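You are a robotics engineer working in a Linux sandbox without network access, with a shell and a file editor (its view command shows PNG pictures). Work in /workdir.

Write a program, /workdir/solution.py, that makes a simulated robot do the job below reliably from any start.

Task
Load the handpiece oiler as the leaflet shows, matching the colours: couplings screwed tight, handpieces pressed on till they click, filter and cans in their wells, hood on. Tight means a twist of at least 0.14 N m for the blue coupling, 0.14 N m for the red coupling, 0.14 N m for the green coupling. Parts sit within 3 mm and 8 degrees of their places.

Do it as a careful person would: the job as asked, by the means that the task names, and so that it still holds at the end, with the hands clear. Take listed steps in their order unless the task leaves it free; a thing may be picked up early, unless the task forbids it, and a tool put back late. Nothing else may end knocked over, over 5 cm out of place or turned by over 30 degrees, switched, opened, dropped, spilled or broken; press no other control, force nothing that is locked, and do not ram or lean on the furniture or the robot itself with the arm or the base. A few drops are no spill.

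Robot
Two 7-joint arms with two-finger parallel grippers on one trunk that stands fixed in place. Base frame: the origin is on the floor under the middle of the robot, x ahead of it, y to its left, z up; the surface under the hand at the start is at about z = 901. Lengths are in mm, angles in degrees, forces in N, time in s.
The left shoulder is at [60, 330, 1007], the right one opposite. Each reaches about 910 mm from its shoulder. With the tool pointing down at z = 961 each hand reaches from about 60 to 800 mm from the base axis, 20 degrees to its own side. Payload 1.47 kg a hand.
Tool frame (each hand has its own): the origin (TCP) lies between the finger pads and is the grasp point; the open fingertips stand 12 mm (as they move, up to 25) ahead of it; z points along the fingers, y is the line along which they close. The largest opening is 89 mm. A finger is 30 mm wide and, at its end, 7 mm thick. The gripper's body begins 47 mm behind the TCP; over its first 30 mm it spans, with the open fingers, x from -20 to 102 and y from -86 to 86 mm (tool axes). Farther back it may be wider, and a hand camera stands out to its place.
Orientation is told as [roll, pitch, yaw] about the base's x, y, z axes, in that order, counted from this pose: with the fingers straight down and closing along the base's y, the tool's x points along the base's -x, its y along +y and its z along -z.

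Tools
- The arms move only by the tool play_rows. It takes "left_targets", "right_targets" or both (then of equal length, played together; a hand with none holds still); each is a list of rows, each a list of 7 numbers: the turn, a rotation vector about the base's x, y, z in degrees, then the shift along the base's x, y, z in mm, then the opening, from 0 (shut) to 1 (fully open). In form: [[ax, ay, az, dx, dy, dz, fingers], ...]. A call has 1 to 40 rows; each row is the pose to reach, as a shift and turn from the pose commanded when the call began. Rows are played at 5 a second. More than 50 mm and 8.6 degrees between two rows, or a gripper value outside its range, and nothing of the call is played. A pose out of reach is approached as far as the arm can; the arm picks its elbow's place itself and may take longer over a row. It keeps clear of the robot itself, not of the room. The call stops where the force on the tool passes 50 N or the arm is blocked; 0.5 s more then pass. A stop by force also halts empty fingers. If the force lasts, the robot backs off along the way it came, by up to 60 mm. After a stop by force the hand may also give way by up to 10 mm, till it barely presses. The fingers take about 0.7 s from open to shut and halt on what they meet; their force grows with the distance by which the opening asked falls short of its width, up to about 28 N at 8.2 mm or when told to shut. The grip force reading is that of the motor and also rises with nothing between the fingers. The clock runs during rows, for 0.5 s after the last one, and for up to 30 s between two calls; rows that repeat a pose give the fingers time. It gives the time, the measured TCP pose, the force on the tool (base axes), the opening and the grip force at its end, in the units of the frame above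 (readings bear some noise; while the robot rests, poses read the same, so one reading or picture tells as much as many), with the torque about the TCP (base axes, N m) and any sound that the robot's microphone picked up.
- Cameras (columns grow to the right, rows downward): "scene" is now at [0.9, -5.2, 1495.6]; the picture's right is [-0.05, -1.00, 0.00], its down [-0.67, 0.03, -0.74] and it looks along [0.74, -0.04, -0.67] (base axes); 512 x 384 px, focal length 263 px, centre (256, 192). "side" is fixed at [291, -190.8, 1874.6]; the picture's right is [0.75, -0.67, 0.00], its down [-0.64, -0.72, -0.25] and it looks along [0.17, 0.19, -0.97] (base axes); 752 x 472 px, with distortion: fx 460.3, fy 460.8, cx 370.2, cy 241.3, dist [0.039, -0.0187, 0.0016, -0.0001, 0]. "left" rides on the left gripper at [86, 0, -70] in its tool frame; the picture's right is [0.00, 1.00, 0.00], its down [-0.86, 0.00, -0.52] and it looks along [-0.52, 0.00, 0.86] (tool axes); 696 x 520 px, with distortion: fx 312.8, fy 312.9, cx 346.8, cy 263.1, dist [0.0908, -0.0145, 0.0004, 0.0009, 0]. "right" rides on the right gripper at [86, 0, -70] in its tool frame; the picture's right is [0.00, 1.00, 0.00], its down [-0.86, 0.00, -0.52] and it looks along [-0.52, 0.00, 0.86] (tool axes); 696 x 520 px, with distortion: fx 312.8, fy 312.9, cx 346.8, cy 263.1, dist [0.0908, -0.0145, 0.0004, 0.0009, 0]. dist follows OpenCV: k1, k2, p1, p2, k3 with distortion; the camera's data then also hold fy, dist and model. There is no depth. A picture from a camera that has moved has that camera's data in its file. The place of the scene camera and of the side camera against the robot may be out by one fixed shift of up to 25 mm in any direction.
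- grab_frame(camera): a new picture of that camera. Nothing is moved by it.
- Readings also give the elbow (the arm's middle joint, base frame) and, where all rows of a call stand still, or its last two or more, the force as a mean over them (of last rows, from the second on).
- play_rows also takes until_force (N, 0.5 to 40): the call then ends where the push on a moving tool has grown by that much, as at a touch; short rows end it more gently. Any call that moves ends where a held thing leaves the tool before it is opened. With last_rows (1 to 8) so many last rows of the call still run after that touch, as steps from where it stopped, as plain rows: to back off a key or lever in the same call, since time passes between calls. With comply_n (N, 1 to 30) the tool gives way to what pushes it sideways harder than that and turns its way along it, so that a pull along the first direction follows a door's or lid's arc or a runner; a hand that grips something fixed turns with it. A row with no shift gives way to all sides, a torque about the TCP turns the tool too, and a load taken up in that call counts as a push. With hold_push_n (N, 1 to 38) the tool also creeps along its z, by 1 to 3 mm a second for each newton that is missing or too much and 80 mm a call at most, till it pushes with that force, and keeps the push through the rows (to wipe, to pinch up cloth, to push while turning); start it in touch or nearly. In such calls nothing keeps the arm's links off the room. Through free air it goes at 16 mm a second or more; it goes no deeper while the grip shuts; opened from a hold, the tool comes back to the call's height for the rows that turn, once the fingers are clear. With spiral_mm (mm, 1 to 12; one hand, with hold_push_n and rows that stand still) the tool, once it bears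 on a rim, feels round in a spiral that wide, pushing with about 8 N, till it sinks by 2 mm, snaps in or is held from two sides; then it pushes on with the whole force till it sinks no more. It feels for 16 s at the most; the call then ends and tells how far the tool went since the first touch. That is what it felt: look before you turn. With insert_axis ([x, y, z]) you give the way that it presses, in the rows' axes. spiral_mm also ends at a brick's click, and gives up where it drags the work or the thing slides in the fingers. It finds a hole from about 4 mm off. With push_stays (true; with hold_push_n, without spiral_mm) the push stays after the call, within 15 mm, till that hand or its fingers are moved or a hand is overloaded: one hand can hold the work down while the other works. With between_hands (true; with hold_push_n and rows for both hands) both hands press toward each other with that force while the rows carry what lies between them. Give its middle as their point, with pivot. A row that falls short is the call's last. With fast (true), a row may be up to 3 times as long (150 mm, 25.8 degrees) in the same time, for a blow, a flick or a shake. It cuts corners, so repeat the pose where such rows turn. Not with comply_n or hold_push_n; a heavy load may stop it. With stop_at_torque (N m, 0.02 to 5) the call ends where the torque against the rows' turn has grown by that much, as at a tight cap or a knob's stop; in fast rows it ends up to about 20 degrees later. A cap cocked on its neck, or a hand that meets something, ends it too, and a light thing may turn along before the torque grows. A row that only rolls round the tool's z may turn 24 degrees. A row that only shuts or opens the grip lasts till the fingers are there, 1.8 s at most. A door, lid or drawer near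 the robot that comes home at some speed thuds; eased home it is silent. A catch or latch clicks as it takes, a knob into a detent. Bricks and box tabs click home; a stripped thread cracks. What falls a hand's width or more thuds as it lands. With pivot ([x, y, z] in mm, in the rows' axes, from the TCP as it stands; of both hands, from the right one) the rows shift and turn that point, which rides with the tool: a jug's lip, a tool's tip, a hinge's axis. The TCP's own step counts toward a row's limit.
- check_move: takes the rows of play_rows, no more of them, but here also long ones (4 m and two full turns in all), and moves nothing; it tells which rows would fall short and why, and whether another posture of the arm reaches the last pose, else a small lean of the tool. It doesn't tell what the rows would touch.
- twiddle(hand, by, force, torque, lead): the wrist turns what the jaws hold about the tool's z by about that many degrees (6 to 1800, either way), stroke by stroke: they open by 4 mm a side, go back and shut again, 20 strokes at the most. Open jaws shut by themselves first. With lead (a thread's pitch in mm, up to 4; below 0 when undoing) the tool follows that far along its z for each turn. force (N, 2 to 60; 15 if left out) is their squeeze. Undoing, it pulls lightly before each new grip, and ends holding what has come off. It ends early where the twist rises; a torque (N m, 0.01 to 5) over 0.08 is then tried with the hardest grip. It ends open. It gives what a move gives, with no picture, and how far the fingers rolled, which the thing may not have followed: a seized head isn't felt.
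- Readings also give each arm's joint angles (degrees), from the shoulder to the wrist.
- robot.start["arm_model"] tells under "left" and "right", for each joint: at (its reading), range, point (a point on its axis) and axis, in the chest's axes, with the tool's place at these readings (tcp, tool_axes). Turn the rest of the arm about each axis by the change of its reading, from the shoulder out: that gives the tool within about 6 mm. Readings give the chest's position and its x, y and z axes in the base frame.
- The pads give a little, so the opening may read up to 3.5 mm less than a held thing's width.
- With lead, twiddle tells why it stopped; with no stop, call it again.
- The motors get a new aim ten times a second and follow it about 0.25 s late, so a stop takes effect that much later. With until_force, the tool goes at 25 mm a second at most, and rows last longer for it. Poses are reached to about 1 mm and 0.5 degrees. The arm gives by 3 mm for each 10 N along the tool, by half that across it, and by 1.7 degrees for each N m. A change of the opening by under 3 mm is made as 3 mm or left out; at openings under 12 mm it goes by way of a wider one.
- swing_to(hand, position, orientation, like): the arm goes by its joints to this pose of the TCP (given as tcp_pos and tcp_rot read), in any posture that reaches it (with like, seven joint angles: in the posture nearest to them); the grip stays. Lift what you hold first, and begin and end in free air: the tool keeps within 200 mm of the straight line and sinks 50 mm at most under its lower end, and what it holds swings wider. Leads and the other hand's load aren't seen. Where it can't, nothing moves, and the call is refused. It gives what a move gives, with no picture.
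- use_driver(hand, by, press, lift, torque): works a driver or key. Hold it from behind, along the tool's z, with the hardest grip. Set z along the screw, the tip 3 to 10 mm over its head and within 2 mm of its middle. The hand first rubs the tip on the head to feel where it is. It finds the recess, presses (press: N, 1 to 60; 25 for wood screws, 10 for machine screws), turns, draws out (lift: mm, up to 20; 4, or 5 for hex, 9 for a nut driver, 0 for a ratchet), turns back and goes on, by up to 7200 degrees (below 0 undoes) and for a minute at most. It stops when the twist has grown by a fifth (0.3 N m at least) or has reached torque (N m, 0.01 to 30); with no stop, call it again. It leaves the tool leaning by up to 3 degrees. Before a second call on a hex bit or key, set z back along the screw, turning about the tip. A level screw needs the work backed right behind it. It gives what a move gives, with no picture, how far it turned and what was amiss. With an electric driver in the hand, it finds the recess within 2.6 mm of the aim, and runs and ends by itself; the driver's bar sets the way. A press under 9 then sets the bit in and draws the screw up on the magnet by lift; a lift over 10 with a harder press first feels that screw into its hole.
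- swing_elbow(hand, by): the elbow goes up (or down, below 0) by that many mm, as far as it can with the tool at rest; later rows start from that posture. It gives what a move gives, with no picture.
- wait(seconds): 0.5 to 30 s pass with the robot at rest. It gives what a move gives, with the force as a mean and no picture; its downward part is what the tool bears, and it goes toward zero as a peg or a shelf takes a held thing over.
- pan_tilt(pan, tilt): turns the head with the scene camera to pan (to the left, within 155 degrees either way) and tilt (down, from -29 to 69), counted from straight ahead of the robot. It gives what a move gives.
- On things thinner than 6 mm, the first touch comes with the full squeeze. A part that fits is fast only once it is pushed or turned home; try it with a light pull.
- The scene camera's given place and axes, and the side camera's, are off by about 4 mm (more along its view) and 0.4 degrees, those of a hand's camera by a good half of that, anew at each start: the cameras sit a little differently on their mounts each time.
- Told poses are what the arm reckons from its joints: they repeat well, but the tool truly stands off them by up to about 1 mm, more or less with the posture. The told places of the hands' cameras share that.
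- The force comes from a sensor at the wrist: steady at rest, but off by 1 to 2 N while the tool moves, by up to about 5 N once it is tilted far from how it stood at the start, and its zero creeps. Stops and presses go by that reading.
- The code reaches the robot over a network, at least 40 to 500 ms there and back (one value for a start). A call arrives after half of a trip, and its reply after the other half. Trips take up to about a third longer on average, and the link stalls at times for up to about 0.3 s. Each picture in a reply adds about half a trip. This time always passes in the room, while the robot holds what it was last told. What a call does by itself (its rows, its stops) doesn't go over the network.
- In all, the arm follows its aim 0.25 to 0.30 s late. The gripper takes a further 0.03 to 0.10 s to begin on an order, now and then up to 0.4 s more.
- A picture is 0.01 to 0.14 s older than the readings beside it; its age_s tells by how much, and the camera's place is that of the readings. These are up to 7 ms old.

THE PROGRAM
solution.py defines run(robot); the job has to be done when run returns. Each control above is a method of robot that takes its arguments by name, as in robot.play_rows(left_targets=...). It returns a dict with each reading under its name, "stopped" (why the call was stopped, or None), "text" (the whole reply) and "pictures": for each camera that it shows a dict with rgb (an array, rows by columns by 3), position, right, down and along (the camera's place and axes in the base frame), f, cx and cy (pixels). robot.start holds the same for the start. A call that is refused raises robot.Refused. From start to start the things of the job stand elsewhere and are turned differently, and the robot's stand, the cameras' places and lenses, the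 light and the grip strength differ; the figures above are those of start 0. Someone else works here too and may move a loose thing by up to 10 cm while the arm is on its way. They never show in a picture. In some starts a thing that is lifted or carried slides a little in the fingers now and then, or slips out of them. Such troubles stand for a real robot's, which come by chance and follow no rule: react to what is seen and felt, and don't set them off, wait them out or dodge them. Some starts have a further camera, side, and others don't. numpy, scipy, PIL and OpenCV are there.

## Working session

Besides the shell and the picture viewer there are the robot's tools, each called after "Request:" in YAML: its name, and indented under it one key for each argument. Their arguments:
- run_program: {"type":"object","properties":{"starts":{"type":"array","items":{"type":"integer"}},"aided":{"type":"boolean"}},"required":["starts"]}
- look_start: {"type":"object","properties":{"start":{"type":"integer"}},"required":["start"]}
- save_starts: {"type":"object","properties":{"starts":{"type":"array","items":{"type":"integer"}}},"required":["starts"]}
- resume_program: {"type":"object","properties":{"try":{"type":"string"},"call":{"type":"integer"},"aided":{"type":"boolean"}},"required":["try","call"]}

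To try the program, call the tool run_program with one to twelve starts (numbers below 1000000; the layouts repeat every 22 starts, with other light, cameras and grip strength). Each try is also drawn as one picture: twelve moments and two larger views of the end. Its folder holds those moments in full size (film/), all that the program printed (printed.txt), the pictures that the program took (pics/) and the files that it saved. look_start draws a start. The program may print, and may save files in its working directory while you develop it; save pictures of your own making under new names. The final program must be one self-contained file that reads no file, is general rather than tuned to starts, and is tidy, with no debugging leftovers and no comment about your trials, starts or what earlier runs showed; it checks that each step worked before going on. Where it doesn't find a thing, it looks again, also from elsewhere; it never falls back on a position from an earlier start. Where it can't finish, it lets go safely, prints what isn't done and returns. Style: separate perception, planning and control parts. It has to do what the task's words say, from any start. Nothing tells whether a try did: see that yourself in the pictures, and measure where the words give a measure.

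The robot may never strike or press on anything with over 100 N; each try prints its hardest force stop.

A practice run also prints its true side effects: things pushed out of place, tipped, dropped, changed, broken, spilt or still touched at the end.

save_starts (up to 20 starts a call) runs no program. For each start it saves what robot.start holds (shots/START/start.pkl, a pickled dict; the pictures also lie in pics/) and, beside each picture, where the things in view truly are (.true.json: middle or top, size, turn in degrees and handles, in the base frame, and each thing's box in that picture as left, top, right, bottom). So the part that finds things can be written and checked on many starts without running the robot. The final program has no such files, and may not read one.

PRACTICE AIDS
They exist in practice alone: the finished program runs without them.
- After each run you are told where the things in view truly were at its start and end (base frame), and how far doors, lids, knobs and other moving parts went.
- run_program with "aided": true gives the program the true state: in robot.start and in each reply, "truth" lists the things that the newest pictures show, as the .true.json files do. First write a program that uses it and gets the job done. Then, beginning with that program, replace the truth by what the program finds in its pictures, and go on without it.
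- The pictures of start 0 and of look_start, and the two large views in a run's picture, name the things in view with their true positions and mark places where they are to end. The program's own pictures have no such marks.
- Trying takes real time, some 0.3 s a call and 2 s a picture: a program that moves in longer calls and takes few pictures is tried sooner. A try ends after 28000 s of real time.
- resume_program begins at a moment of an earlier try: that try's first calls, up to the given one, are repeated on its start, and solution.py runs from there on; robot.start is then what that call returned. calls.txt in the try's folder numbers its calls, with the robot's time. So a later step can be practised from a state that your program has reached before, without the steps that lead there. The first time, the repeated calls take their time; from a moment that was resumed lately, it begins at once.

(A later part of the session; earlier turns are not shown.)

Request:
run_program:
  starts: [2,3,4,6,7,9,11,17,19,21,23,32]
  aided: true

```text
start 2: the program ran to its end; ended at 162 s after 100 calls; force stops 0; side effects: none; picture: runs/013_start2/film.png
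truly, at the start (base frame, mm): oil can middle [589.0, 228.0, 956.0], turned -87.0 degrees; cleaner can middle [605.0, 310.0, 956.0], turned 166.0 degrees; mist filter middle [749.0, 343.0, 919.0], turned 116.0 degrees; splash hood middle [678.0, 289.0, 971.0], turned -87.0 degrees; blue coupling middle [494.0, 44.0, 912.0], turned 73.0 degrees; blue-ringed handpiece middle [652.0, -75.0, 950.0], turned -112.0 degrees; red coupling middle [717.0, -211.0, 912.0], turned 50.0 degrees; red-ringed handpiece middle [656.0, -137.0, 950.0], turned -87.0 degrees; green coupling middle [765.0, -188.0, 904.0], turned -73.0 degrees; green-ringed handpiece middle [659.0, -199.0, 950.0], turned -62.0 degrees; rumpled scrub top middle [571.0, 551.0, 935.0], its own corners (two of the hem, then the upper outer ends) [[584.0, 457.0, 895.0], [551.0, 560.0, 893.0], [704.0, 478.0, 904.0], [515.0, 479.0, 893.0]], the middle of its top edge [597.0, 663.0, 896.0], 12% lying open; folded scrub top middle [657.0, -407.0, 920.0]; folded scrub top middle [651.0, -402.0, 901.0]
truly, at the end (base frame, mm): oil can middle [589.0, 228.0, 956.0], turned -87.0 degrees; cleaner can middle [605.0, 310.0, 956.0], turned 166.0 degrees; mist filter middle [749.0, 343.0, 919.0], turned 116.0 degrees; splash hood middle [678.0, 289.0, 971.0], turned -87.0 degrees; blue coupling middle [494.0, 44.0, 912.0], turned 73.0 degrees; blue-ringed handpiece middle [652.0, -75.0, 950.0], turned -112.0 degrees; red coupling middle [717.0, -211.0, 912.0], turned 50.0 degrees; red-ringed handpiece middle [656.0, -137.0, 950.0], turned -87.0 degrees; green coupling middle [765.0, -188.0, 904.0], turned -73.0 degrees; green-ringed handpiece middle [659.0, -199.0, 950.0], turned -62.0 degrees; rumpled scrub top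 middle [571.0, 551.0, 935.0], its own corners (two of the hem, then the upper outer ends) [[584.0, 457.0, 895.0], [551.0, 560.0, 893.0], [704.0, 478.0, 904.0], [515.0, 479.0, 893.0]], the middle of its top edge [597.0, 663.0, 896.0], 12% lying open

start 3: the program ran to its end; ended at 211 s after 109 calls; force stops 0; side effects: none; picture: runs/013_start3/film.png
truly, at the start (base frame, mm): oil can middle [579.0, 231.0, 977.0], turned -13.0 degrees; cleaner can middle [627.0, 415.0, 934.0], turned 4.0 degrees; mist filter middle [428.0, 308.0, 937.0], turned -5.0 degrees; splash hood middle [669.0, 249.0, 995.0], turned -89.0 degrees; blue coupling middle [748.0, -231.0, 921.0], turned 37.0 degrees; blue-ringed handpiece middle [628.0, -112.0, 971.0], turned -114.0 degrees; red coupling middle [420.0, 76.0, 921.0], turned -123.0 degrees; red-ringed handpiece middle [630.0, -174.0, 971.0], turned -89.0 degrees; green coupling middle [431.0, -39.0, 921.0], turned 78.0 degrees; green-ringed handpiece middle [630.0, -235.0, 971.0], turned -64.0 degrees; handpiece oiler middle [591.0, 34.0, 948.0], turned -89.0 degrees; handpiece board middle [585.0, 34.0, 922.0], turned -89.0 degrees
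truly, at the end (base frame, mm): oil can middle [579.0, 231.0, 977.0], turned -13.0 degrees; cleaner can middle [627.0, 415.0, 934.0], turned 4.0 degrees; mist filter middle [428.0, 308.0, 937.0], turned -5.0 degrees; splash hood middle [669.0, 249.0, 995.0], turned -89.0 degrees; blue coupling middle [748.0, -231.0, 921.0], turned 37.0 degrees; blue-ringed handpiece middle [628.0, -112.0, 971.0], turned -114.0 degrees; red coupling middle [420.0, 76.0, 921.0], turned -123.0 degrees; red-ringed handpiece middle [630.0, -174.0, 971.0], turned -89.0 degrees; green coupling middle [431.0, -39.0, 921.0], turned 78.0 degrees; green-ringed handpiece middle [631.0, -237.0, 971.0], turned -85.0 degrees; rumpled scrub top middle [572.0, 518.0, 948.0], its own corners (two of the hem, then the upper outer ends) [[586.0, 418.0, 911.0], [550.0, 529.0, 909.0], [702.0, 444.0, 920.0], [511.0, 446.0, 908.0]], the middle of its top edge [601.0, 629.0, 912.0], 12% lying open; folded scrub top middle [619.0, -445.0, 936.0]; folded scrub top middle [612.0, -440.0, 917.0]

start 4: the program ran to its end; ended at 166 s after 90 calls; force stops 0; side effects: none; picture: runs/013_start4/film.png
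truly, at the start (base frame, mm): oil can middle [601.0, 78.0, 961.0], turned 50.0 degrees; cleaner can middle [657.0, 155.0, 961.0], turned -2.0 degrees; mist filter middle [580.0, 184.0, 932.0], turned 25.0 degrees; splash hood middle [748.0, 122.0, 978.0], turned -92.0 degrees; blue coupling middle [556.0, -335.0, 918.0], turned -110.0 degrees; blue-ringed handpiece middle [689.0, -230.0, 956.0], turned -117.0 degrees; red coupling middle [574.0, -238.0, 918.0], turned -108.0 degrees; red-ringed handpiece middle [686.0, -290.0, 956.0], turned -92.0 degrees; green coupling middle [474.0, -180.0, 910.0], turned -18.0 degrees; green-ringed handpiece middle [684.0, -351.0, 956.0], turned -67.0 degrees; rumpled scrub top middle [666.0, 398.0, 941.0], its own corners (two of the hem, then the upper outer ends) [[671.0, 304.0, 901.0], [648.0, 409.0, 899.0], [792.0, 312.0, 909.0], [604.0, 331.0, 899.0]], the middle of its top edge [703.0, 507.0, 902.0], 12% lying open; folded scrub top middle [662.0, -564.0, 926.0]; folded scrub top middle [655.0, -558.0, 907.0]
truly, at the end (base frame, mm): oil can middle [601.0, 78.0, 961.0], turned 50.0 degrees; cleaner can middle [657.0, 155.0, 961.0], turned -2.0 degrees; mist filter middle [580.0, 184.0, 932.0], turned 25.0 degrees; splash hood middle [748.0, 122.0, 978.0], turned -92.0 degrees; blue coupling middle [556.0, -335.0, 918.0], turned -110.0 degrees; blue-ringed handpiece middle [689.0, -230.0, 956.0], turned -117.0 degrees; red coupling middle [574.0, -238.0, 918.0], turned -108.0 degrees; red-ringed handpiece middle [686.0, -290.0, 956.0], turned -92.0 degrees; green coupling middle [474.0, -180.0, 910.0], turned -18.0 degrees; green-ringed handpiece middle [684.0, -351.0, 956.0], turned -67.0 degrees

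start 6: the program ran to its end; ended at 159 s after 96 calls; force stops 0; side effects: none; picture: runs/013_start6/film.png
truly, at the start (base frame, mm): oil can middle [589.0, 173.0, 975.0], turned 101.0 degrees; cleaner can middle [472.0, 53.0, 975.0], turned -160.0 degrees; mist filter middle [625.0, 276.0, 944.0], turned -109.0 degrees; splash hood middle [707.0, 206.0, 992.0], turned -97.0 degrees; blue coupling middle [462.0, -276.0, 929.0], turned -73.0 degrees; blue-ringed handpiece middle [618.0, -149.0, 969.0], turned -122.0 degrees; red coupling middle [649.0, -287.0, 929.0], turned -23.0 degrees; red-ringed handpiece middle [612.0, -211.0, 969.0], turned -97.0 degrees; green coupling middle [526.0, 169.0, 929.0], turned -138.0 degrees; green-ringed handpiece middle [604.0, -272.0, 969.0], turned -72.0 degrees; handpiece oiler middle [599.0, 2.0, 948.0], turned -97.0 degrees; handpiece board middle [594.0, 3.0, 922.0], turned -97.0 degrees
truly, at the end (base frame, mm): oil can middle [589.0, 173.0, 975.0], turned 101.0 degrees; cleaner can middle [472.0, 53.0, 975.0], turned -160.0 degrees; mist filter middle [625.0, 276.0, 944.0], turned -109.0 degrees; splash hood middle [707.0, 206.0, 992.0], turned -97.0 degrees; blue coupling middle [462.0, -276.0, 929.0], turned -73.0 degrees; blue-ringed handpiece middle [618.0, -149.0, 969.0], turned -122.0 degrees; red coupling middle [649.0, -287.0, 929.0], turned -23.0 degrees; red-ringed handpiece middle [612.0, -211.0, 969.0], turned -97.0 degrees; green coupling middle [526.0, 169.0, 929.0], turned -138.0 degrees; green-ringed handpiece middle [604.0, -272.0, 969.0], turned -72.0 degrees; folded scrub top middle [565.0, -477.0, 937.0]; folded scrub top middle [560.0, -471.0, 918.0]; rumpled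 scrub top middle [641.0, 482.0, 952.0], its own corners (two of the hem, then the upper outer ends) [[639.0, 388.0, 912.0], [624.0, 495.0, 910.0], [760.0, 388.0, 920.0], [574.0, 420.0, 909.0]], the middle of its top edge [686.0, 588.0, 913.0], 12% lying open

start 7: the program ran to its end; ended at 160 s after 93 calls; force stops 0; side effects: none; picture: runs/013_start7/film.png
truly, at the start (base frame, mm): oil can middle [649.0, 108.0, 964.0], turned 14.0 degrees; cleaner can middle [487.0, 209.0, 956.0], turned 141.0 degrees; mist filter middle [468.0, -125.0, 914.0], turned -93.0 degrees; splash hood middle [730.0, 140.0, 980.0], turned -92.0 degrees; blue coupling middle [513.0, -344.0, 920.0], turned 156.0 degrees; blue-ringed handpiece middle [673.0, -213.0, 958.0], turned -117.0 degrees; red coupling middle [479.0, -59.0, 912.0], turned 65.0 degrees; red-ringed handpiece middle [671.0, -274.0, 958.0], turned -92.0 degrees; green coupling middle [525.0, -3.0, 920.0], turned 27.0 degrees; green-ringed handpiece middle [669.0, -334.0, 958.0], turned -67.0 degrees; handpiece oiler middle [643.0, -67.0, 938.0], turned -92.0 degrees; handpiece board middle [637.0, -67.0, 913.0], turned -92.0 degrees
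truly, at the end (base frame, mm): oil can middle [649.0, 108.0, 964.0], turned 14.0 degrees; cleaner can middle [487.0, 209.0, 956.0], turned 141.0 degrees; mist filter middle [468.0, -125.0, 914.0], turned -93.0 degrees; splash hood middle [730.0, 140.0, 980.0], turned -92.0 degrees; blue coupling middle [513.0, -344.0, 920.0], turned 156.0 degrees; blue-ringed handpiece middle [673.0, -213.0, 958.0], turned -117.0 degrees; red coupling middle [479.0, -59.0, 912.0], turned 65.0 degrees; red-ringed handpiece middle [671.0, -274.0, 958.0], turned -92.0 degrees; green coupling middle [525.0, -3.0, 920.0], turned 27.0 degrees; green-ringed handpiece middle [669.0, -334.0, 958.0], turned -67.0 degrees; rumpled scrub top middle [645.0, 414.0, 943.0], its own corners (two of the hem, then the upper outer ends) [[650.0, 320.0, 903.0], [626.0, 426.0, 901.0], [771.0, 330.0, 911.0], [583.0, 347.0, 900.0]], the middle of its top edge [680.0, 524.0, 904.0], 12% lying open; folded scrub top middle [648.0, -548.0, 927.0]; folded scrub top middle [642.0, -542.0, 908.0]

start 9: the program ran to its end; ended at 180 s after 108 calls; force stops 0; side effects: none; picture: runs/013_start9/film.png
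truly, at the start (base frame, mm): oil can middle [621.0, 48.0, 973.0], turned -79.0 degrees; cleaner can middle [681.0, 109.0, 973.0], turned 42.0 degrees; mist filter middle [605.0, 158.0, 942.0], turned 16.0 degrees; splash hood middle [771.0, 61.0, 990.0], turned -104.0 degrees; blue coupling middle [468.0, -255.0, 926.0], turned -158.0 degrees; blue-ringed handpiece middle [644.0, -257.0, 966.0], turned -129.0 degrees; red coupling middle [514.0, 5.0, 918.0], turned 11.0 degrees; red-ringed handpiece middle [630.0, -313.0, 966.0], turned -104.0 degrees; green coupling middle [425.0, -341.0, 918.0], turned -44.0 degrees; green-ringed handpiece middle [615.0, -368.0, 966.0], turned -79.0 degrees; handpiece oiler middle [644.0, -114.0, 945.0], turned -104.0 degrees
truly, at the end (base frame, mm): oil can middle [621.0, 48.0, 973.0], turned -79.0 degrees; cleaner can middle [681.0, 109.0, 973.0], turned 42.0 degrees; mist filter middle [605.0, 158.0, 942.0], turned 16.0 degrees; splash hood middle [771.0, 61.0, 990.0], turned -104.0 degrees; blue coupling middle [468.0, -255.0, 926.0], turned -158.0 degrees; blue-ringed handpiece middle [644.0, -257.0, 966.0], turned -129.0 degrees; red coupling middle [514.0, 5.0, 918.0], turned 11.0 degrees; red-ringed handpiece middle [630.0, -313.0, 966.0], turned -104.0 degrees; green coupling middle [425.0, -341.0, 918.0], turned -44.0 degrees; green-ringed handpiece middle [615.0, -368.0, 966.0], turned -79.0 degrees; folded scrub top middle [546.0, -584.0, 933.0]; folded scrub top middle [542.0, -577.0, 914.0]

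start 11: the program ran to its end; ended at 171 s after 102 calls; force stops 0; side effects: none; picture: runs/013_start11/film.png
truly, at the start (base frame, mm): oil can middle [578.0, 75.0, 963.0], turned -85.0 degrees; cleaner can middle [437.0, 86.0, 955.0], turned -152.0 degrees; mist filter middle [489.0, 194.0, 931.0], turned -90.0 degrees; splash hood middle [682.0, 138.0, 980.0], turned -82.0 degrees; blue coupling middle [842.0, -325.0, 907.0], turned 179.0 degrees; blue-ringed handpiece middle [683.0, -214.0, 956.0], turned -107.0 degrees; red coupling middle [485.0, -227.0, 907.0], turned 62.0 degrees; red-ringed handpiece middle [692.0, -273.0, 956.0], turned -82.0 degrees; green coupling middle [489.0, 3.0, 915.0], turned 16.0 degrees; green-ringed handpiece middle [700.0, -332.0, 956.0], turned -57.0 degrees; rumpled scrub top middle [548.0, 397.0, 937.0], its own corners (two of the hem, then the upper outer ends) [[569.0, 305.0, 897.0], [528.0, 405.0, 895.0], [687.0, 335.0, 905.0], [499.0, 321.0, 895.0]], the middle of its top edge [565.0, 511.0, 898.0], 12% lying open; handpiece oiler middle [628.0, -78.0, 934.0], turned -82.0 degrees; handpiece board middle [622.0, -79.0, 908.0], turned -82.0 degrees
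truly, at the end (base frame, mm): oil can middle [578.0, 75.0, 963.0], turned -85.0 degrees; cleaner can middle [437.0, 86.0, 955.0], turned -152.0 degrees; mist filter middle [489.0, 194.0, 931.0], turned -90.0 degrees; splash hood middle [682.0, 138.0, 980.0], turned -82.0 degrees; blue coupling middle [842.0, -325.0, 907.0], turned 179.0 degrees; blue-ringed handpiece middle [683.0, -214.0, 956.0], turned -107.0 degrees; red coupling middle [485.0, -227.0, 907.0], turned 62.0 degrees; red-ringed handpiece middle [692.0, -273.0, 956.0], turned -82.0 degrees; green coupling middle [489.0, 3.0, 915.0], turned 16.0 degrees; green-ringed handpiece middle [700.0, -332.0, 956.0], turned -57.0 degrees; rumpled scrub top middle [548.0, 397.0, 937.0], its own corners (two of the hem, then the upper outer ends) [[569.0, 305.0, 897.0], [528.0, 405.0, 895.0], [687.0, 335.0, 905.0], [499.0, 321.0, 895.0]], the middle of its top edge [565.0, 511.0, 898.0], 12% lying open

start 17: the program ran to its end; ended at 143 s after 94 calls; force stops 0; side effects: none; picture: runs/013_start17/film.png
truly, at the start (base frame, mm): oil can middle [594.0, 162.0, 966.0], turned -93.0 degrees; cleaner can middle [444.0, 132.0, 959.0], turned 169.0 degrees; mist filter middle [469.0, 5.0, 936.0], turned -2.0 degrees; splash hood middle [693.0, 212.0, 983.0], turned -93.0 degrees; blue coupling middle [532.0, -263.0, 921.0], turned 169.0 degrees; blue-ringed handpiece middle [626.0, -138.0, 960.0], turned -118.0 degrees; red coupling middle [472.0, -69.0, 921.0], turned -168.0 degrees; red-ringed handpiece middle [623.0, -198.0, 960.0], turned -93.0 degrees; green coupling middle [420.0, -221.0, 914.0], turned 179.0 degrees; green-ringed handpiece middle [619.0, -258.0, 960.0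], turned -68.0 degrees; handpiece oiler middle [599.0, 8.0, 939.0], turned -93.0 degrees; handpiece board middle [593.0, 8.0, 914.0], turned -93.0 degrees
truly, at the end (base frame, mm): oil can middle [594.0, 162.0, 966.0], turned -93.0 degrees; cleaner can middle [444.0, 132.0, 959.0], turned 169.0 degrees; mist filter middle [469.0, 5.0, 936.0], turned -2.0 degrees; splash hood middle [693.0, 212.0, 983.0], turned -93.0 degrees; blue coupling middle [532.0, -263.0, 921.0], turned 169.0 degrees; blue-ringed handpiece middle [626.0, -138.0, 960.0], turned -118.0 degrees; red coupling middle [472.0, -69.0, 921.0], turned -168.0 degrees; red-ringed handpiece middle [623.0, -198.0, 960.0], turned -93.0 degrees; green coupling middle [420.0, -221.0, 914.0], turned 179.0 degrees; green-ringed handpiece middle [619.0, -258.0, 960.0], turned -68.0 degrees; folded scrub top middle [592.0, -472.0, 929.0]; rumpled scrub top middle [613.0, 490.0, 944.0], its own corners (two of the hem, then the upper outer ends) [[616.0, 395.0, 904.0], [595.0, 501.0, 902.0], [737.0, 402.0, 912.0], [550.0, 424.0, 902.0]], the middle of its top edge [652.0, 598.0, 905.0], 12% lying open; folded scrub top middle [586.0, -466.0, 910.0]

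start 19: the program ran to its end; ended at 163 s after 97 calls; force stops 0; side effects: none; picture: runs/013_start19/film.png
truly, at the start (base frame, mm): oil can middle [613.0, 36.0, 972.0], turned -158.0 degrees; cleaner can middle [481.0, -88.0, 964.0], turned -50.0 degrees; mist filter middle [465.0, -184.0, 935.0], turned 64.0 degrees; splash hood middle [750.0, 1.0, 988.0], turned -100.0 degrees; blue coupling middle [450.0, -259.0, 920.0], turned -95.0 degrees; blue-ringed handpiece middle [642.0, -332.0, 966.0], turned -125.0 degrees; red coupling middle [676.0, -485.0, 928.0], turned -103.0 degrees; red-ringed handpiece middle [631.0, -390.0, 966.0], turned -100.0 degrees; green coupling middle [564.0, -416.0, 928.0], turned 37.0 degrees; green-ringed handpiece middle [620.0, -448.0, 966.0], turned -75.0 degrees; handpiece oiler middle [632.0, -186.0, 946.0], turned -100.0 degrees; handpiece board middle [626.0, -185.0, 922.0], turned -100.0 degrees; rumpled scrub top middle [705.0, 290.0, 951.0], its own corners (two of the hem, then the upper outer ends) [[696.0, 196.0, 911.0], [688.0, 304.0, 909.0], [818.0, 188.0, 920.0], [634.0, 233.0, 909.0]], the middle of its top edge [757.0, 393.0, 912.0], 12% lying open
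truly, at the end (base frame, mm): oil can middle [613.0, 36.0, 972.0], turned -158.0 degrees; cleaner can middle [481.0, -88.0, 964.0], turned -50.0 degrees; mist filter middle [465.0, -184.0, 935.0], turned 64.0 degrees; splash hood middle [750.0, 1.0, 988.0], turned -100.0 degrees; blue coupling middle [450.0, -259.0, 920.0], turned -95.0 degrees; blue-ringed handpiece middle [642.0, -332.0, 966.0], turned -125.0 degrees; red coupling middle [678.0, -486.0, 928.0], turned -14.0 degrees; red-ringed handpiece middle [632.0, -390.0, 966.0], turned -91.0 degrees; green coupling middle [568.0, -420.0, 929.0], turned -40.0 degrees; green-ringed handpiece middle [620.0, -448.0, 966.0], turned -67.0 degrees; folded scrub top middle [566.0, -662.0, 936.0]; folded scrub top middle [561.0, -656.0, 917.0]

start 21: the program ran to its end; ended at 167 s after 100 calls; force stops 0; side effects: none; picture: runs/013_start21/film.png
truly, at the start (base frame, mm): oil can middle [603.0, 228.0, 958.0], turned -26.0 degrees; cleaner can middle [543.0, 341.0, 958.0], turned 172.0 degrees; mist filter middle [439.0, 163.0, 907.0], turned -86.0 degrees; splash hood middle [699.0, 284.0, 974.0], turned -83.0 degrees; blue coupling middle [485.0, -56.0, 905.0], turned 152.0 degrees; blue-ringed handpiece middle [694.0, -76.0, 952.0], turned -108.0 degrees; red coupling middle [568.0, -204.0, 913.0], turned 49.0 degrees; red-ringed handpiece middle [702.0, -137.0, 952.0], turned -83.0 degrees; green coupling middle [443.0, 56.0, 905.0], turned -99.0 degrees; green-ringed handpiece middle [709.0, -197.0, 952.0], turned -58.0 degrees; handpiece oiler middle [642.0, 64.0, 931.0], turned -83.0 degrees; handpiece board middle [636.0, 63.0, 906.0], turned -83.0 degrees
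truly, at the end (base frame, mm): oil can middle [603.0, 228.0, 958.0], turned -26.0 degrees; cleaner can middle [543.0, 341.0, 958.0], turned 172.0 degrees; mist filter middle [439.0, 163.0, 907.0], turned -86.0 degrees; splash hood middle [699.0, 284.0, 974.0], turned -83.0 degrees; blue coupling middle [485.0, -56.0, 905.0], turned 152.0 degrees; blue-ringed handpiece middle [694.0, -76.0, 952.0], turned -108.0 degrees; red coupling middle [568.0, -204.0, 913.0], turned 49.0 degrees; red-ringed handpiece middle [702.0, -137.0, 952.0], turned -83.0 degrees; green coupling middle [443.0, 56.0, 905.0], turned -99.0 degrees; green-ringed handpiece middle [709.0, -197.0, 952.0], turned -58.0 degrees; rumpled scrub top middle [571.0, 541.0, 936.0], its own corners (two of the hem, then the upper outer ends) [[591.0, 449.0, 896.0], [551.0, 549.0, 894.0], [709.0, 476.0, 904.0], [520.0, 465.0, 894.0]], the middle of its top edge [590.0, 654.0, 897.0], 12% lying open

start 23: the program ran to its end; ended at 167 s after 97 calls; force stops 0; side effects: none; picture: runs/013_start23/film.png
truly, at the start (base frame, mm): oil can middle [519.0, 198.0, 956.0], turned -118.0 degrees; cleaner can middle [471.0, -38.0, 956.0], turned 134.0 degrees; mist filter middle [431.0, 96.0, 921.0], turned 134.0 degrees; splash hood middle [673.0, 196.0, 972.0], turned -88.0 degrees; blue coupling middle [402.0, -287.0, 907.0], turned -113.0 degrees; blue-ringed handpiece middle [640.0, -165.0, 951.0], turned -113.0 degrees; red coupling middle [728.0, -275.0, 914.0], turned 77.0 degrees; red-ringed handpiece middle [643.0, -226.0, 951.0], turned -88.0 degrees; green coupling middle [495.0, -173.0, 914.0], turned 43.0 degrees; green-ringed handpiece middle [645.0, -287.0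, 951.0], turned -63.0 degrees; handpiece oiler middle [597.0, -20.0, 931.0], turned -88.0 degrees; handpiece board middle [591.0, -21.0, 908.0], turned -88.0 degrees; folded scrub top middle [638.0, -499.0, 923.0]; folded scrub top middle [632.0, -493.0, 904.0]
truly, at the end (base frame, mm): oil can middle [519.0, 198.0, 956.0], turned -118.0 degrees; cleaner can middle [471.0, -38.0, 956.0], turned 134.0 degrees; mist filter middle [431.0, 96.0, 921.0], turned 134.0 degrees; splash hood middle [673.0, 196.0, 972.0], turned -88.0 degrees; blue coupling middle [402.0, -287.0, 907.0], turned -113.0 degrees; blue-ringed handpiece middle [640.0, -165.0, 951.0], turned -113.0 degrees; red coupling middle [725.0, -274.0, 914.0], turned 168.0 degrees; red-ringed handpiece middle [643.0, -226.0, 951.0], turned -88.0 degrees; green coupling middle [494.0, -171.0, 914.0], turned 132.0 degrees; green-ringed handpiece middle [645.0, -287.0, 951.0], turned -61.0 degrees; rumpled scrub top middle [562.0, 460.0, 938.0], its own corners (two of the hem, then the upper outer ends) [[575.0, 367.0, 898.0], [543.0, 470.0, 896.0], [695.0, 386.0, 906.0], [506.0, 389.0, 895.0]], the middle of its top edge [590.0, 572.0, 899.0], 12% lying open; folded scrub top middle [638.0, -499.0, 923.0]; folded scrub top middle [632.0, -493.0, 904.0]

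start 32: the program ran to its end; ended at 174 s after 99 calls; force stops 0; side effects: none; picture: runs/013_start32/film.png
truly, at the start (base frame, mm): oil can middle [585.0, 210.0, 963.0], turned 4.0 degrees; cleaner can middle [437.0, 204.0, 956.0], turned -4.0 degrees; mist filter middle [400.0, 310.0, 913.0], turned -79.0 degrees; splash hood middle [661.0, 293.0, 980.0], turned -81.0 degrees; blue coupling middle [762.0, -133.0, 919.0], turned 95.0 degrees; blue-ringed handpiece middle [670.0, -57.0, 957.0], turned -106.0 degrees; red coupling middle [628.0, -163.0, 919.0], turned -143.0 degrees; red-ringed handpiece middle [680.0, -116.0, 957.0], turned -81.0 degrees; green coupling middle [438.0, 109.0, 911.0], turned -151.0 degrees; green-ringed handpiece middle [688.0, -174.0, 957.0], turned -56.0 degrees; folded scrub top middle [709.0, -393.0, 926.0]; handpiece oiler middle [614.0, 78.0, 937.0], turned -81.0 degrees; folded scrub top middle [702.0, -388.0, 907.0]; handpiece board middle [609.0, 77.0, 912.0], turned -81.0 degrees
truly, at the end (base frame, mm): oil can middle [585.0, 210.0, 963.0], turned 4.0 degrees; cleaner can middle [437.0, 204.0, 956.0], turned -4.0 degrees; mist filter middle [400.0, 310.0, 913.0], turned -79.0 degrees; splash hood middle [661.0, 293.0, 980.0], turned -81.0 degrees; blue coupling middle [762.0, -133.0, 919.0], turned 95.0 degrees; blue-ringed handpiece middle [670.0, -57.0, 957.0], turned -106.0 degrees; red coupling middle [628.0, -163.0, 919.0], turned -143.0 degrees; red-ringed handpiece middle [680.0, -116.0, 957.0], turned -81.0 degrees; green coupling middle [438.0, 109.0, 911.0], turned -151.0 degrees; green-ringed handpiece middle [688.0, -174.0, 957.0], turned -56.0 degrees; rumpled scrub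 top middle [527.0, 552.0, 942.0], its own corners (two of the hem, then the upper outer ends) [[549.0, 460.0, 902.0], [506.0, 559.0, 900.0], [666.0, 492.0, 910.0], [478.0, 474.0, 899.0]], the middle of its top edge [541.0, 666.0, 903.0], 12% lying open
```

```bash
cd /workdir && ls && wc -l src/*.py dev/*.py && cat src/a_geom.py src/b_shapes.py
```

```text
dev
pics
runs
shots
solution.py
src
start0
tmp
   144 src/a_geom.py
   193 src/b_shapes.py
   151 src/c_view.py
    43 src/d_calib.py
   321 src/e_find.py
   160 src/f_room.py
   110 src/p_kin.py
   396 src/q_plan.py
   167 src/r_control.py
   289 src/s_job.py
    83 dev/ba.py
    22 dev/base0.py
    82 dev/base1.py
    22 dev/data.py
     6 dev/ed.py
    97 dev/harness.py
    19 dev/mont.py
    12 dev/moved.py
    11 dev/only_a.py
     9 dev/only_look.py
    55 dev/rec.py
     8 dev/rect.py
    23 dev/t_find.py
    37 dev/t_plan.py
    25 dev/truth.py
  2485 total
"""Loads the handpiece oiler: couplings, handpieces, filter, cans and hood, in the leaflet's order.

Lengths are in mm, angles in degrees, and poses are in the robot's base frame unless named otherwise.
"""
import itertools
from contextlib import contextmanager, suppress
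from dataclasses import dataclass, replace
from functools import lru_cache, partial

import cv2
import numpy as np
from scipy import ndimage
from scipy.optimize import least_squares
from scipy.sparse.csgraph import dijkstra
from scipy.spatial.transform import Rotation
from scipy.stats import theilslopes

# ======================================================================================
# Geometry
# ======================================================================================

X, Y, UP = np.eye(3)


def unit(v):
    v = np.asarray(v, float)
    return v / np.maximum(np.linalg.norm(v, axis=-1, keepdims=True), 1e-12)


def norm(v):
    return float(np.linalg.norm(v))


def level(v):
    """The horizontal part of a vector."""
    return np.array([v[0], v[1], 0.0])


def heading(degrees):
    return np.array([np.cos(np.radians(degrees)), np.sin(np.radians(degrees)), 0.0])


def azimuth(v):
    return float(np.degrees(np.arctan2(v[1], v[0])))


def wrap(degrees, period=360.0):
    return (degrees + period / 2) % period - period / 2


def angle_between(a, b):
    return float(np.degrees(np.arccos(np.clip(unit(a) @ unit(b), -1, 1))))


def turn(rotvec):
    """Rotation matrix of a rotation vector given in degrees."""
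    return Rotation.from_rotvec(np.asarray(rotvec, float), degrees=True).as_matrix()


def turn_of(matrix):
    return Rotation.from_matrix(matrix).as_rotvec(degrees=True)


def turn_onto(a, b):
    """The least rotation that takes direction a to direction b."""
    across = np.cross(a, b)
    if norm(across) < 1e-9:
        across = axes_along(a)[:, 0]
    return turn(unit(across) * angle_between(a, b))


def axes_along(z, x=None):
    """Right-handed axes with the given z, and x as near to the hint as it can be."""
    z = unit(z)
    if x is None or norm(np.cross(z, x)) < 1e-6:
        x = X if abs(z[0]) < 0.8 else Y
    y = unit(np.cross(z, x))
    return np.column_stack([np.cross(y, z), y, z])


class Pose:
    """A rigid frame: origin p and axes as the columns of R."""

    def __init__(self, p=(0, 0, 0), R=np.eye(3)):
        self.p = np.array(p, float)
        self.R = np.array(R, float)

    def __matmul__(self, other):
        return Pose(self.p + self.R @ other.p, self.R @ other.R)

    def inv(self):
        return Pose(-self.R.T @ self.p, self.R.T)

    def at(self, points):
        return np.asarray(points, float) @ self.R.T + self.p

    def local(self, points):
        return (np.asarray(points, float) - self.p) @ self.R

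    def shifted(self, by):
        return Pose(self.p + by, self.R)

    def turned(self, rotvec, about=None):
        about = self.p if about is None else about
        R = turn(rotvec)
        return Pose(about + R @ (self.p - about), R @ self.R)

    def towards(self, other, share):
        return Pose(self.p + share * (other.p - self.p), turn(share * turn_of(other.R @ self.R.T)) @ self.R)

    def angle_to(self, other):
        return norm(turn_of(other.R @ self.R.T))

    @property
    def x(self):
        return self.R[:, 0]

    @property
    def y(self):
        return self.R[:, 1]

    @property
    def z(self):
        return self.R[:, 2]


TOOL_AT_ZERO = np.diag([-1.0, 1.0, -1.0])


def tool_axes(roll_pitch_yaw):
    return Rotation.from_euler("xyz", roll_pitch_yaw, degrees=True).as_matrix() @ TOOL_AT_ZERO


def tool_angles(R):
    return Rotation.from_matrix(R @ TOOL_AT_ZERO).as_euler("xyz", degrees=True)


def tool_down(camera_side, lean=0.0):
    """Tool axes with the camera toward an azimuth; a positive lean swings the fingers toward that side."""
    x = heading(camera_side)
    R = axes_along(-UP, x)
    return turn(R[:, 1] * lean) @ R


# ======================================================================================
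# The shapes of the things (at scale 1; the scale is measured on the oiler) and of the hand
# ======================================================================================

@dataclass(frozen=True, eq=False)
class Round:
    """A cylinder or cone about the z axis of a frame."""
    colour: str
    low: float
    high: float
    radius: float
    top_radius: float = 0.0
    frame: Pose = Pose()

    def scaled(self, s):
        return Round(self.colour, s * self.low, s * self.high, s * self.radius, s * self.top_radius,
                     Pose(s * self.frame.p, self.frame.R))

    @property
    def middle(self):
        return self.frame.at((self.low + self.high) / 2 * UP)

    def radius_at(self, z):
        return np.interp(z, [self.low, self.high], [self.radius, self.top_radius]) if self.top_radius else self.radius

    def ring(self, z, count):
        a = np.linspace(0, 2 * np.pi, count, endpoint=False)
        r = self.radius_at(z)
        return self.frame.at(np.column_stack([r * np.cos(a), r * np.sin(a), np.full(count, z)]))

    def corners(self, count=48):
        return np.vstack([self.ring(self.low, count), self.ring(self.high, count)])

    def skin(self, spacing=12.0):
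        """Points all over the surface."""
        levels = np.linspace(self.low, self.high, int((self.high - self.low) / spacing) + 2)
        return np.vstack([self.ring(z, 12) for z in levels])

    def distance(self, points):
        p = self.frame.local(points)
        out = np.hypot(p[..., 0], p[..., 1]) - self.radius_at(p[..., 2])
        over = np.abs(p[..., 2] - (self.high + self.low) / 2) - (self.high - self.low) / 2
        return np.hypot(np.maximum(out, 0), np.maximum(over, 0)) + np.minimum(np.maximum(out, over), 0)


def rod(colour, start, end, radius, end_radius=0.0):
    along = np.subtract(end, start)
    return Round(colour, 0, norm(along), radius, end_radius, Pose(start, axes_along(along)))


@dataclass(frozen=True, eq=False)
class Box:
    colour: str
    low: tuple
    high: tuple

    def scaled(self, s):
        return Box(self.colour, tuple(s * v for v in self.low), tuple(s * v for v in self.high))

    @property
    def middle(self):
        return np.add(self.low, self.high) / 2

    def corners(self, count=None):
        return np.array(list(itertools.product(*zip(self.low, self.high))), float)

    def skin(self, spacing=12.0):
        """Points all over the surface."""
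        lines = [np.linspace(a, b, int((b - a) / spacing) + 2) for a, b in zip(self.low, self.high)]
        points = np.array(list(itertools.product(*lines)))
        return points[self.distance(points) > -1e-6]

    def distance(self, points):
        x, y, z = np.moveaxis(np.abs(points - self.middle) - np.subtract(self.high, self.low) / 2, -1, 0)
        outside = np.sqrt(np.maximum(x, 0) ** 2 + np.maximum(y, 0) ** 2 + np.maximum(z, 0) ** 2)
        return outside + np.minimum(np.maximum(np.maximum(x, y), z), 0)


@dataclass(eq=False)
class Thing:
    """A rigid thing made of convex solids."""
    name: str
    solids: list
    pose: Pose = None
    margin: float = 1.5  # how much farther than usual the robot keeps off it

    def distance(self, points):
        local = self.pose.local(points)
        return np.min([s.distance(local) for s in self.solids], 0)


@dataclass(eq=False)
class Part(Thing):
    """A thing to be loaded. Its frame has the origin in the middle of its foot and z upward."""
    kind: str = ""
    seat: Pose = None           # where it belongs, in the oiler's frame
    entry: float = 0.0          # how high over the seat its foot meets the stud, spigot or rim that guides it
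    rest: float = 0.0           # how high over the seat it stays until it is screwed or pressed home
    width: float = 0.0          # between the fingers
    shank: tuple = ()           # the stretch of its axis that the fingers may hold
    finger_heights: tuple = ()  # heights over its foot down to which the fingers may reach
    lost: bool = True           # not seen at its pose, which then only tells where it last was
    done: bool = False

    @property
    def key(self):
        """The solid by whose colour the part is known."""
        return self.solids[0]

    @property
    def colour(self):
        return self.key.colour

    @property
    def height(self):
        return max(s.corners(8)[:, 2].max() for s in self.solids)

    @property
    def centre(self):
        return self.pose.at(self.key.middle)


# The oiler's frame: origin under its middle on the board, x toward the wells, y to the left.
STUD_X, WELL_X, DECK_Z, PLATE_Z = -38.0, 52.0, 38.0, 45.1
STUD_Y = {"blue": 58.0, "red": 0.0, "green": -58.0}
WELL_Y = {"yellow": 64.0, "teal": 0.0, "purple": -64.0}
STUD_HEIGHT, COLLAR_HEIGHT, CAN_WELL_DEPTH, FILTER_WELL_DEPTH = 10.0, 16.0, 24.2, 17.3
BOARD_THICKNESS, LEAFLET_LEAN = 7.7, 20.0
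STUDS = {colour: Pose([STUD_X, y, PLATE_Z]) for colour, y in STUD_Y.items()}
WELLS = {colour: Pose([WELL_X, y, DECK_Z]) for colour, y in WELL_Y.items()}
OILER_MARKS = ([Round(colour, -0.01, 0, 17.85, 0, stud) for colour, stud in STUDS.items()]
               + [Round(colour, 0, CAN_WELL_DEPTH, 26.7, 0, WELLS[colour]) for colour in ("yellow", "purple")]
               + [Round("teal", 0, FILTER_WELL_DEPTH, 19.3, 0, WELLS["teal"])])
OILER_BODY = ([Box("white", (-88, -102, 0), (88, 102, DECK_Z)), Box("steel", (-65, -87, DECK_Z), (-11, 87, PLATE_Z))]
              + [Round("steel", 0, STUD_HEIGHT, 4, 0, stud) for stud in STUDS.values()])
CROWN = np.array([3.5, 0.0, 96.0])  # the highest point of a handpiece's head


def make_parts(scale):
    """The loose parts in the leaflet's order."""
    def part(name, kind, seat, solids, entry, rest, width, shank, finger_heights):
        return Part(name, [s.scaled(scale) for s in solids], kind=kind, seat=Pose(scale * seat.p), entry=scale * entry,
                    rest=rest, width=scale * width, shank=scale * np.array(shank),
                    finger_heights=scale * np.array(finger_heights))

    def coupling(colour):
        solids = [Round(colour, 0, COLLAR_HEIGHT, 12.8), Round("steel", COLLAR_HEIGHT, 35, 4.8)]
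        return part(f"{colour} coupling", "coupling", STUDS[colour], solids, entry=STUD_HEIGHT, rest=3.5,
                    width=25.8, shank=(0, COLLAR_HEIGHT), finger_heights=(-6.5, -1.5, 2.2, 10))

    def handpiece(colour):
        solids = [Round(colour, 4, 15, 10), Round("steel", 0, 4, 10), Round("steel", 15, 38, 10),
                  Round("steel", 38, 57, 10, 8.2), Round("steel", 57, 67, 8.2, 6.3),
                  rod("steel", (0, 0, 67), (6.3, 0, 88), 5.9, 3.7), rod("steel", (1.7, 0, 92.5), (16, 0, 88.5), 4.1)]
        return part(f"{colour} handpiece", "handpiece", STUDS[colour].shifted(COLLAR_HEIGHT * UP), solids, entry=19,
                    rest=1.7, width=20, shank=(0, 44), finger_heights=(12, 20, 27, 33))

    def can(name, colour):
        solids = [Round(colour, 5, 95, 22.6), Round("steel", 0, 5, 22.4), Round("label", 45, 80, 23.3),
                  Round("steel", 95, 104, 22.4, 20.3), Round("steel", 104, 110, 20.3, 12), Round("steel", 110, 115, 12)]
        return part(name, "can", WELLS[colour], solids, entry=CAN_WELL_DEPTH, rest=0, width=44.8, shank=(0, 95),
                    finger_heights=(38, 52, 66, 78))

    mist_filter = part("mist filter", "filter", WELLS["teal"],
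                       [Round("teal", 44, 55.6, 14.9), Round("cream", 6, 44, 14.4), Round("black", 0, 6, 15)],
                       entry=FILTER_WELL_DEPTH, rest=0, width=30, shank=(0, 56), finger_heights=(14, 24, 33, 42))
    hood = part("splash hood", "hood", Pose([STUD_X, 0, DECK_Z]),
                [Box("teal", (-7, -23.2, 130.5), (7, 23.2, 148.3)), Box("clear", (-30, -90, 0), (30, 90, 131))],
                entry=PLATE_Z - DECK_Z, rest=0, width=47, shank=(131, 149), finger_heights=(133.5,))
    return ([coupling(c) for c in STUDS] + [handpiece(c) for c in STUDS]
            + [mist_filter, can("cleaner can", "purple"), can("oil can", "yellow"), hood])


WIDEST_GAP, PAD_HALF_WIDTH, PAD_LENGTH = 88.8, 14.6, 37.0
PALM = [Box("white", (-27, -51, -85), (27, 51, -47)), Box("white", (-38, -50, -150), (38, 50, -85)),
        Box("black", (-54, -17, -118), (-30, 17, -80)), rod("black", (101, 0, -91), (85, 0, -68), 16),
        rod("black", (36, 0, -123), (86, 0, -91), 8), Round("white", -178, -150, 54), Round("white", -285, -178, 40)]


def fingertip(gap):
    """How far the fingertips stand ahead of the TCP: they swing on links of 55 mm."""
    return np.sqrt(55.0 ** 2 - (gap / 2 - 8.94) ** 2) - 30.04


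def finger_boxes(gap):
    """The two fingers, and then their knuckles and links, in the tool frame."""
    y, z = gap / 2, fingertip(gap)
    one_side = [((-15, y, z - 39), (15, y + 8, z)), ((-12, y - 4, z - 54), (12, y + 19, z - 39)),
                ((-12, y - 12, z - 70), (12, y + 34, z - 51)), ((-8, y + 10, z - 95), (8, min(y + 50, 86), z - 63))]
    return [box for a, b in one_side
            for box in (Box("black", a, b), Box("black", (a[0], -b[1], a[2]), (b[0], -a[1], b[2])))]
```

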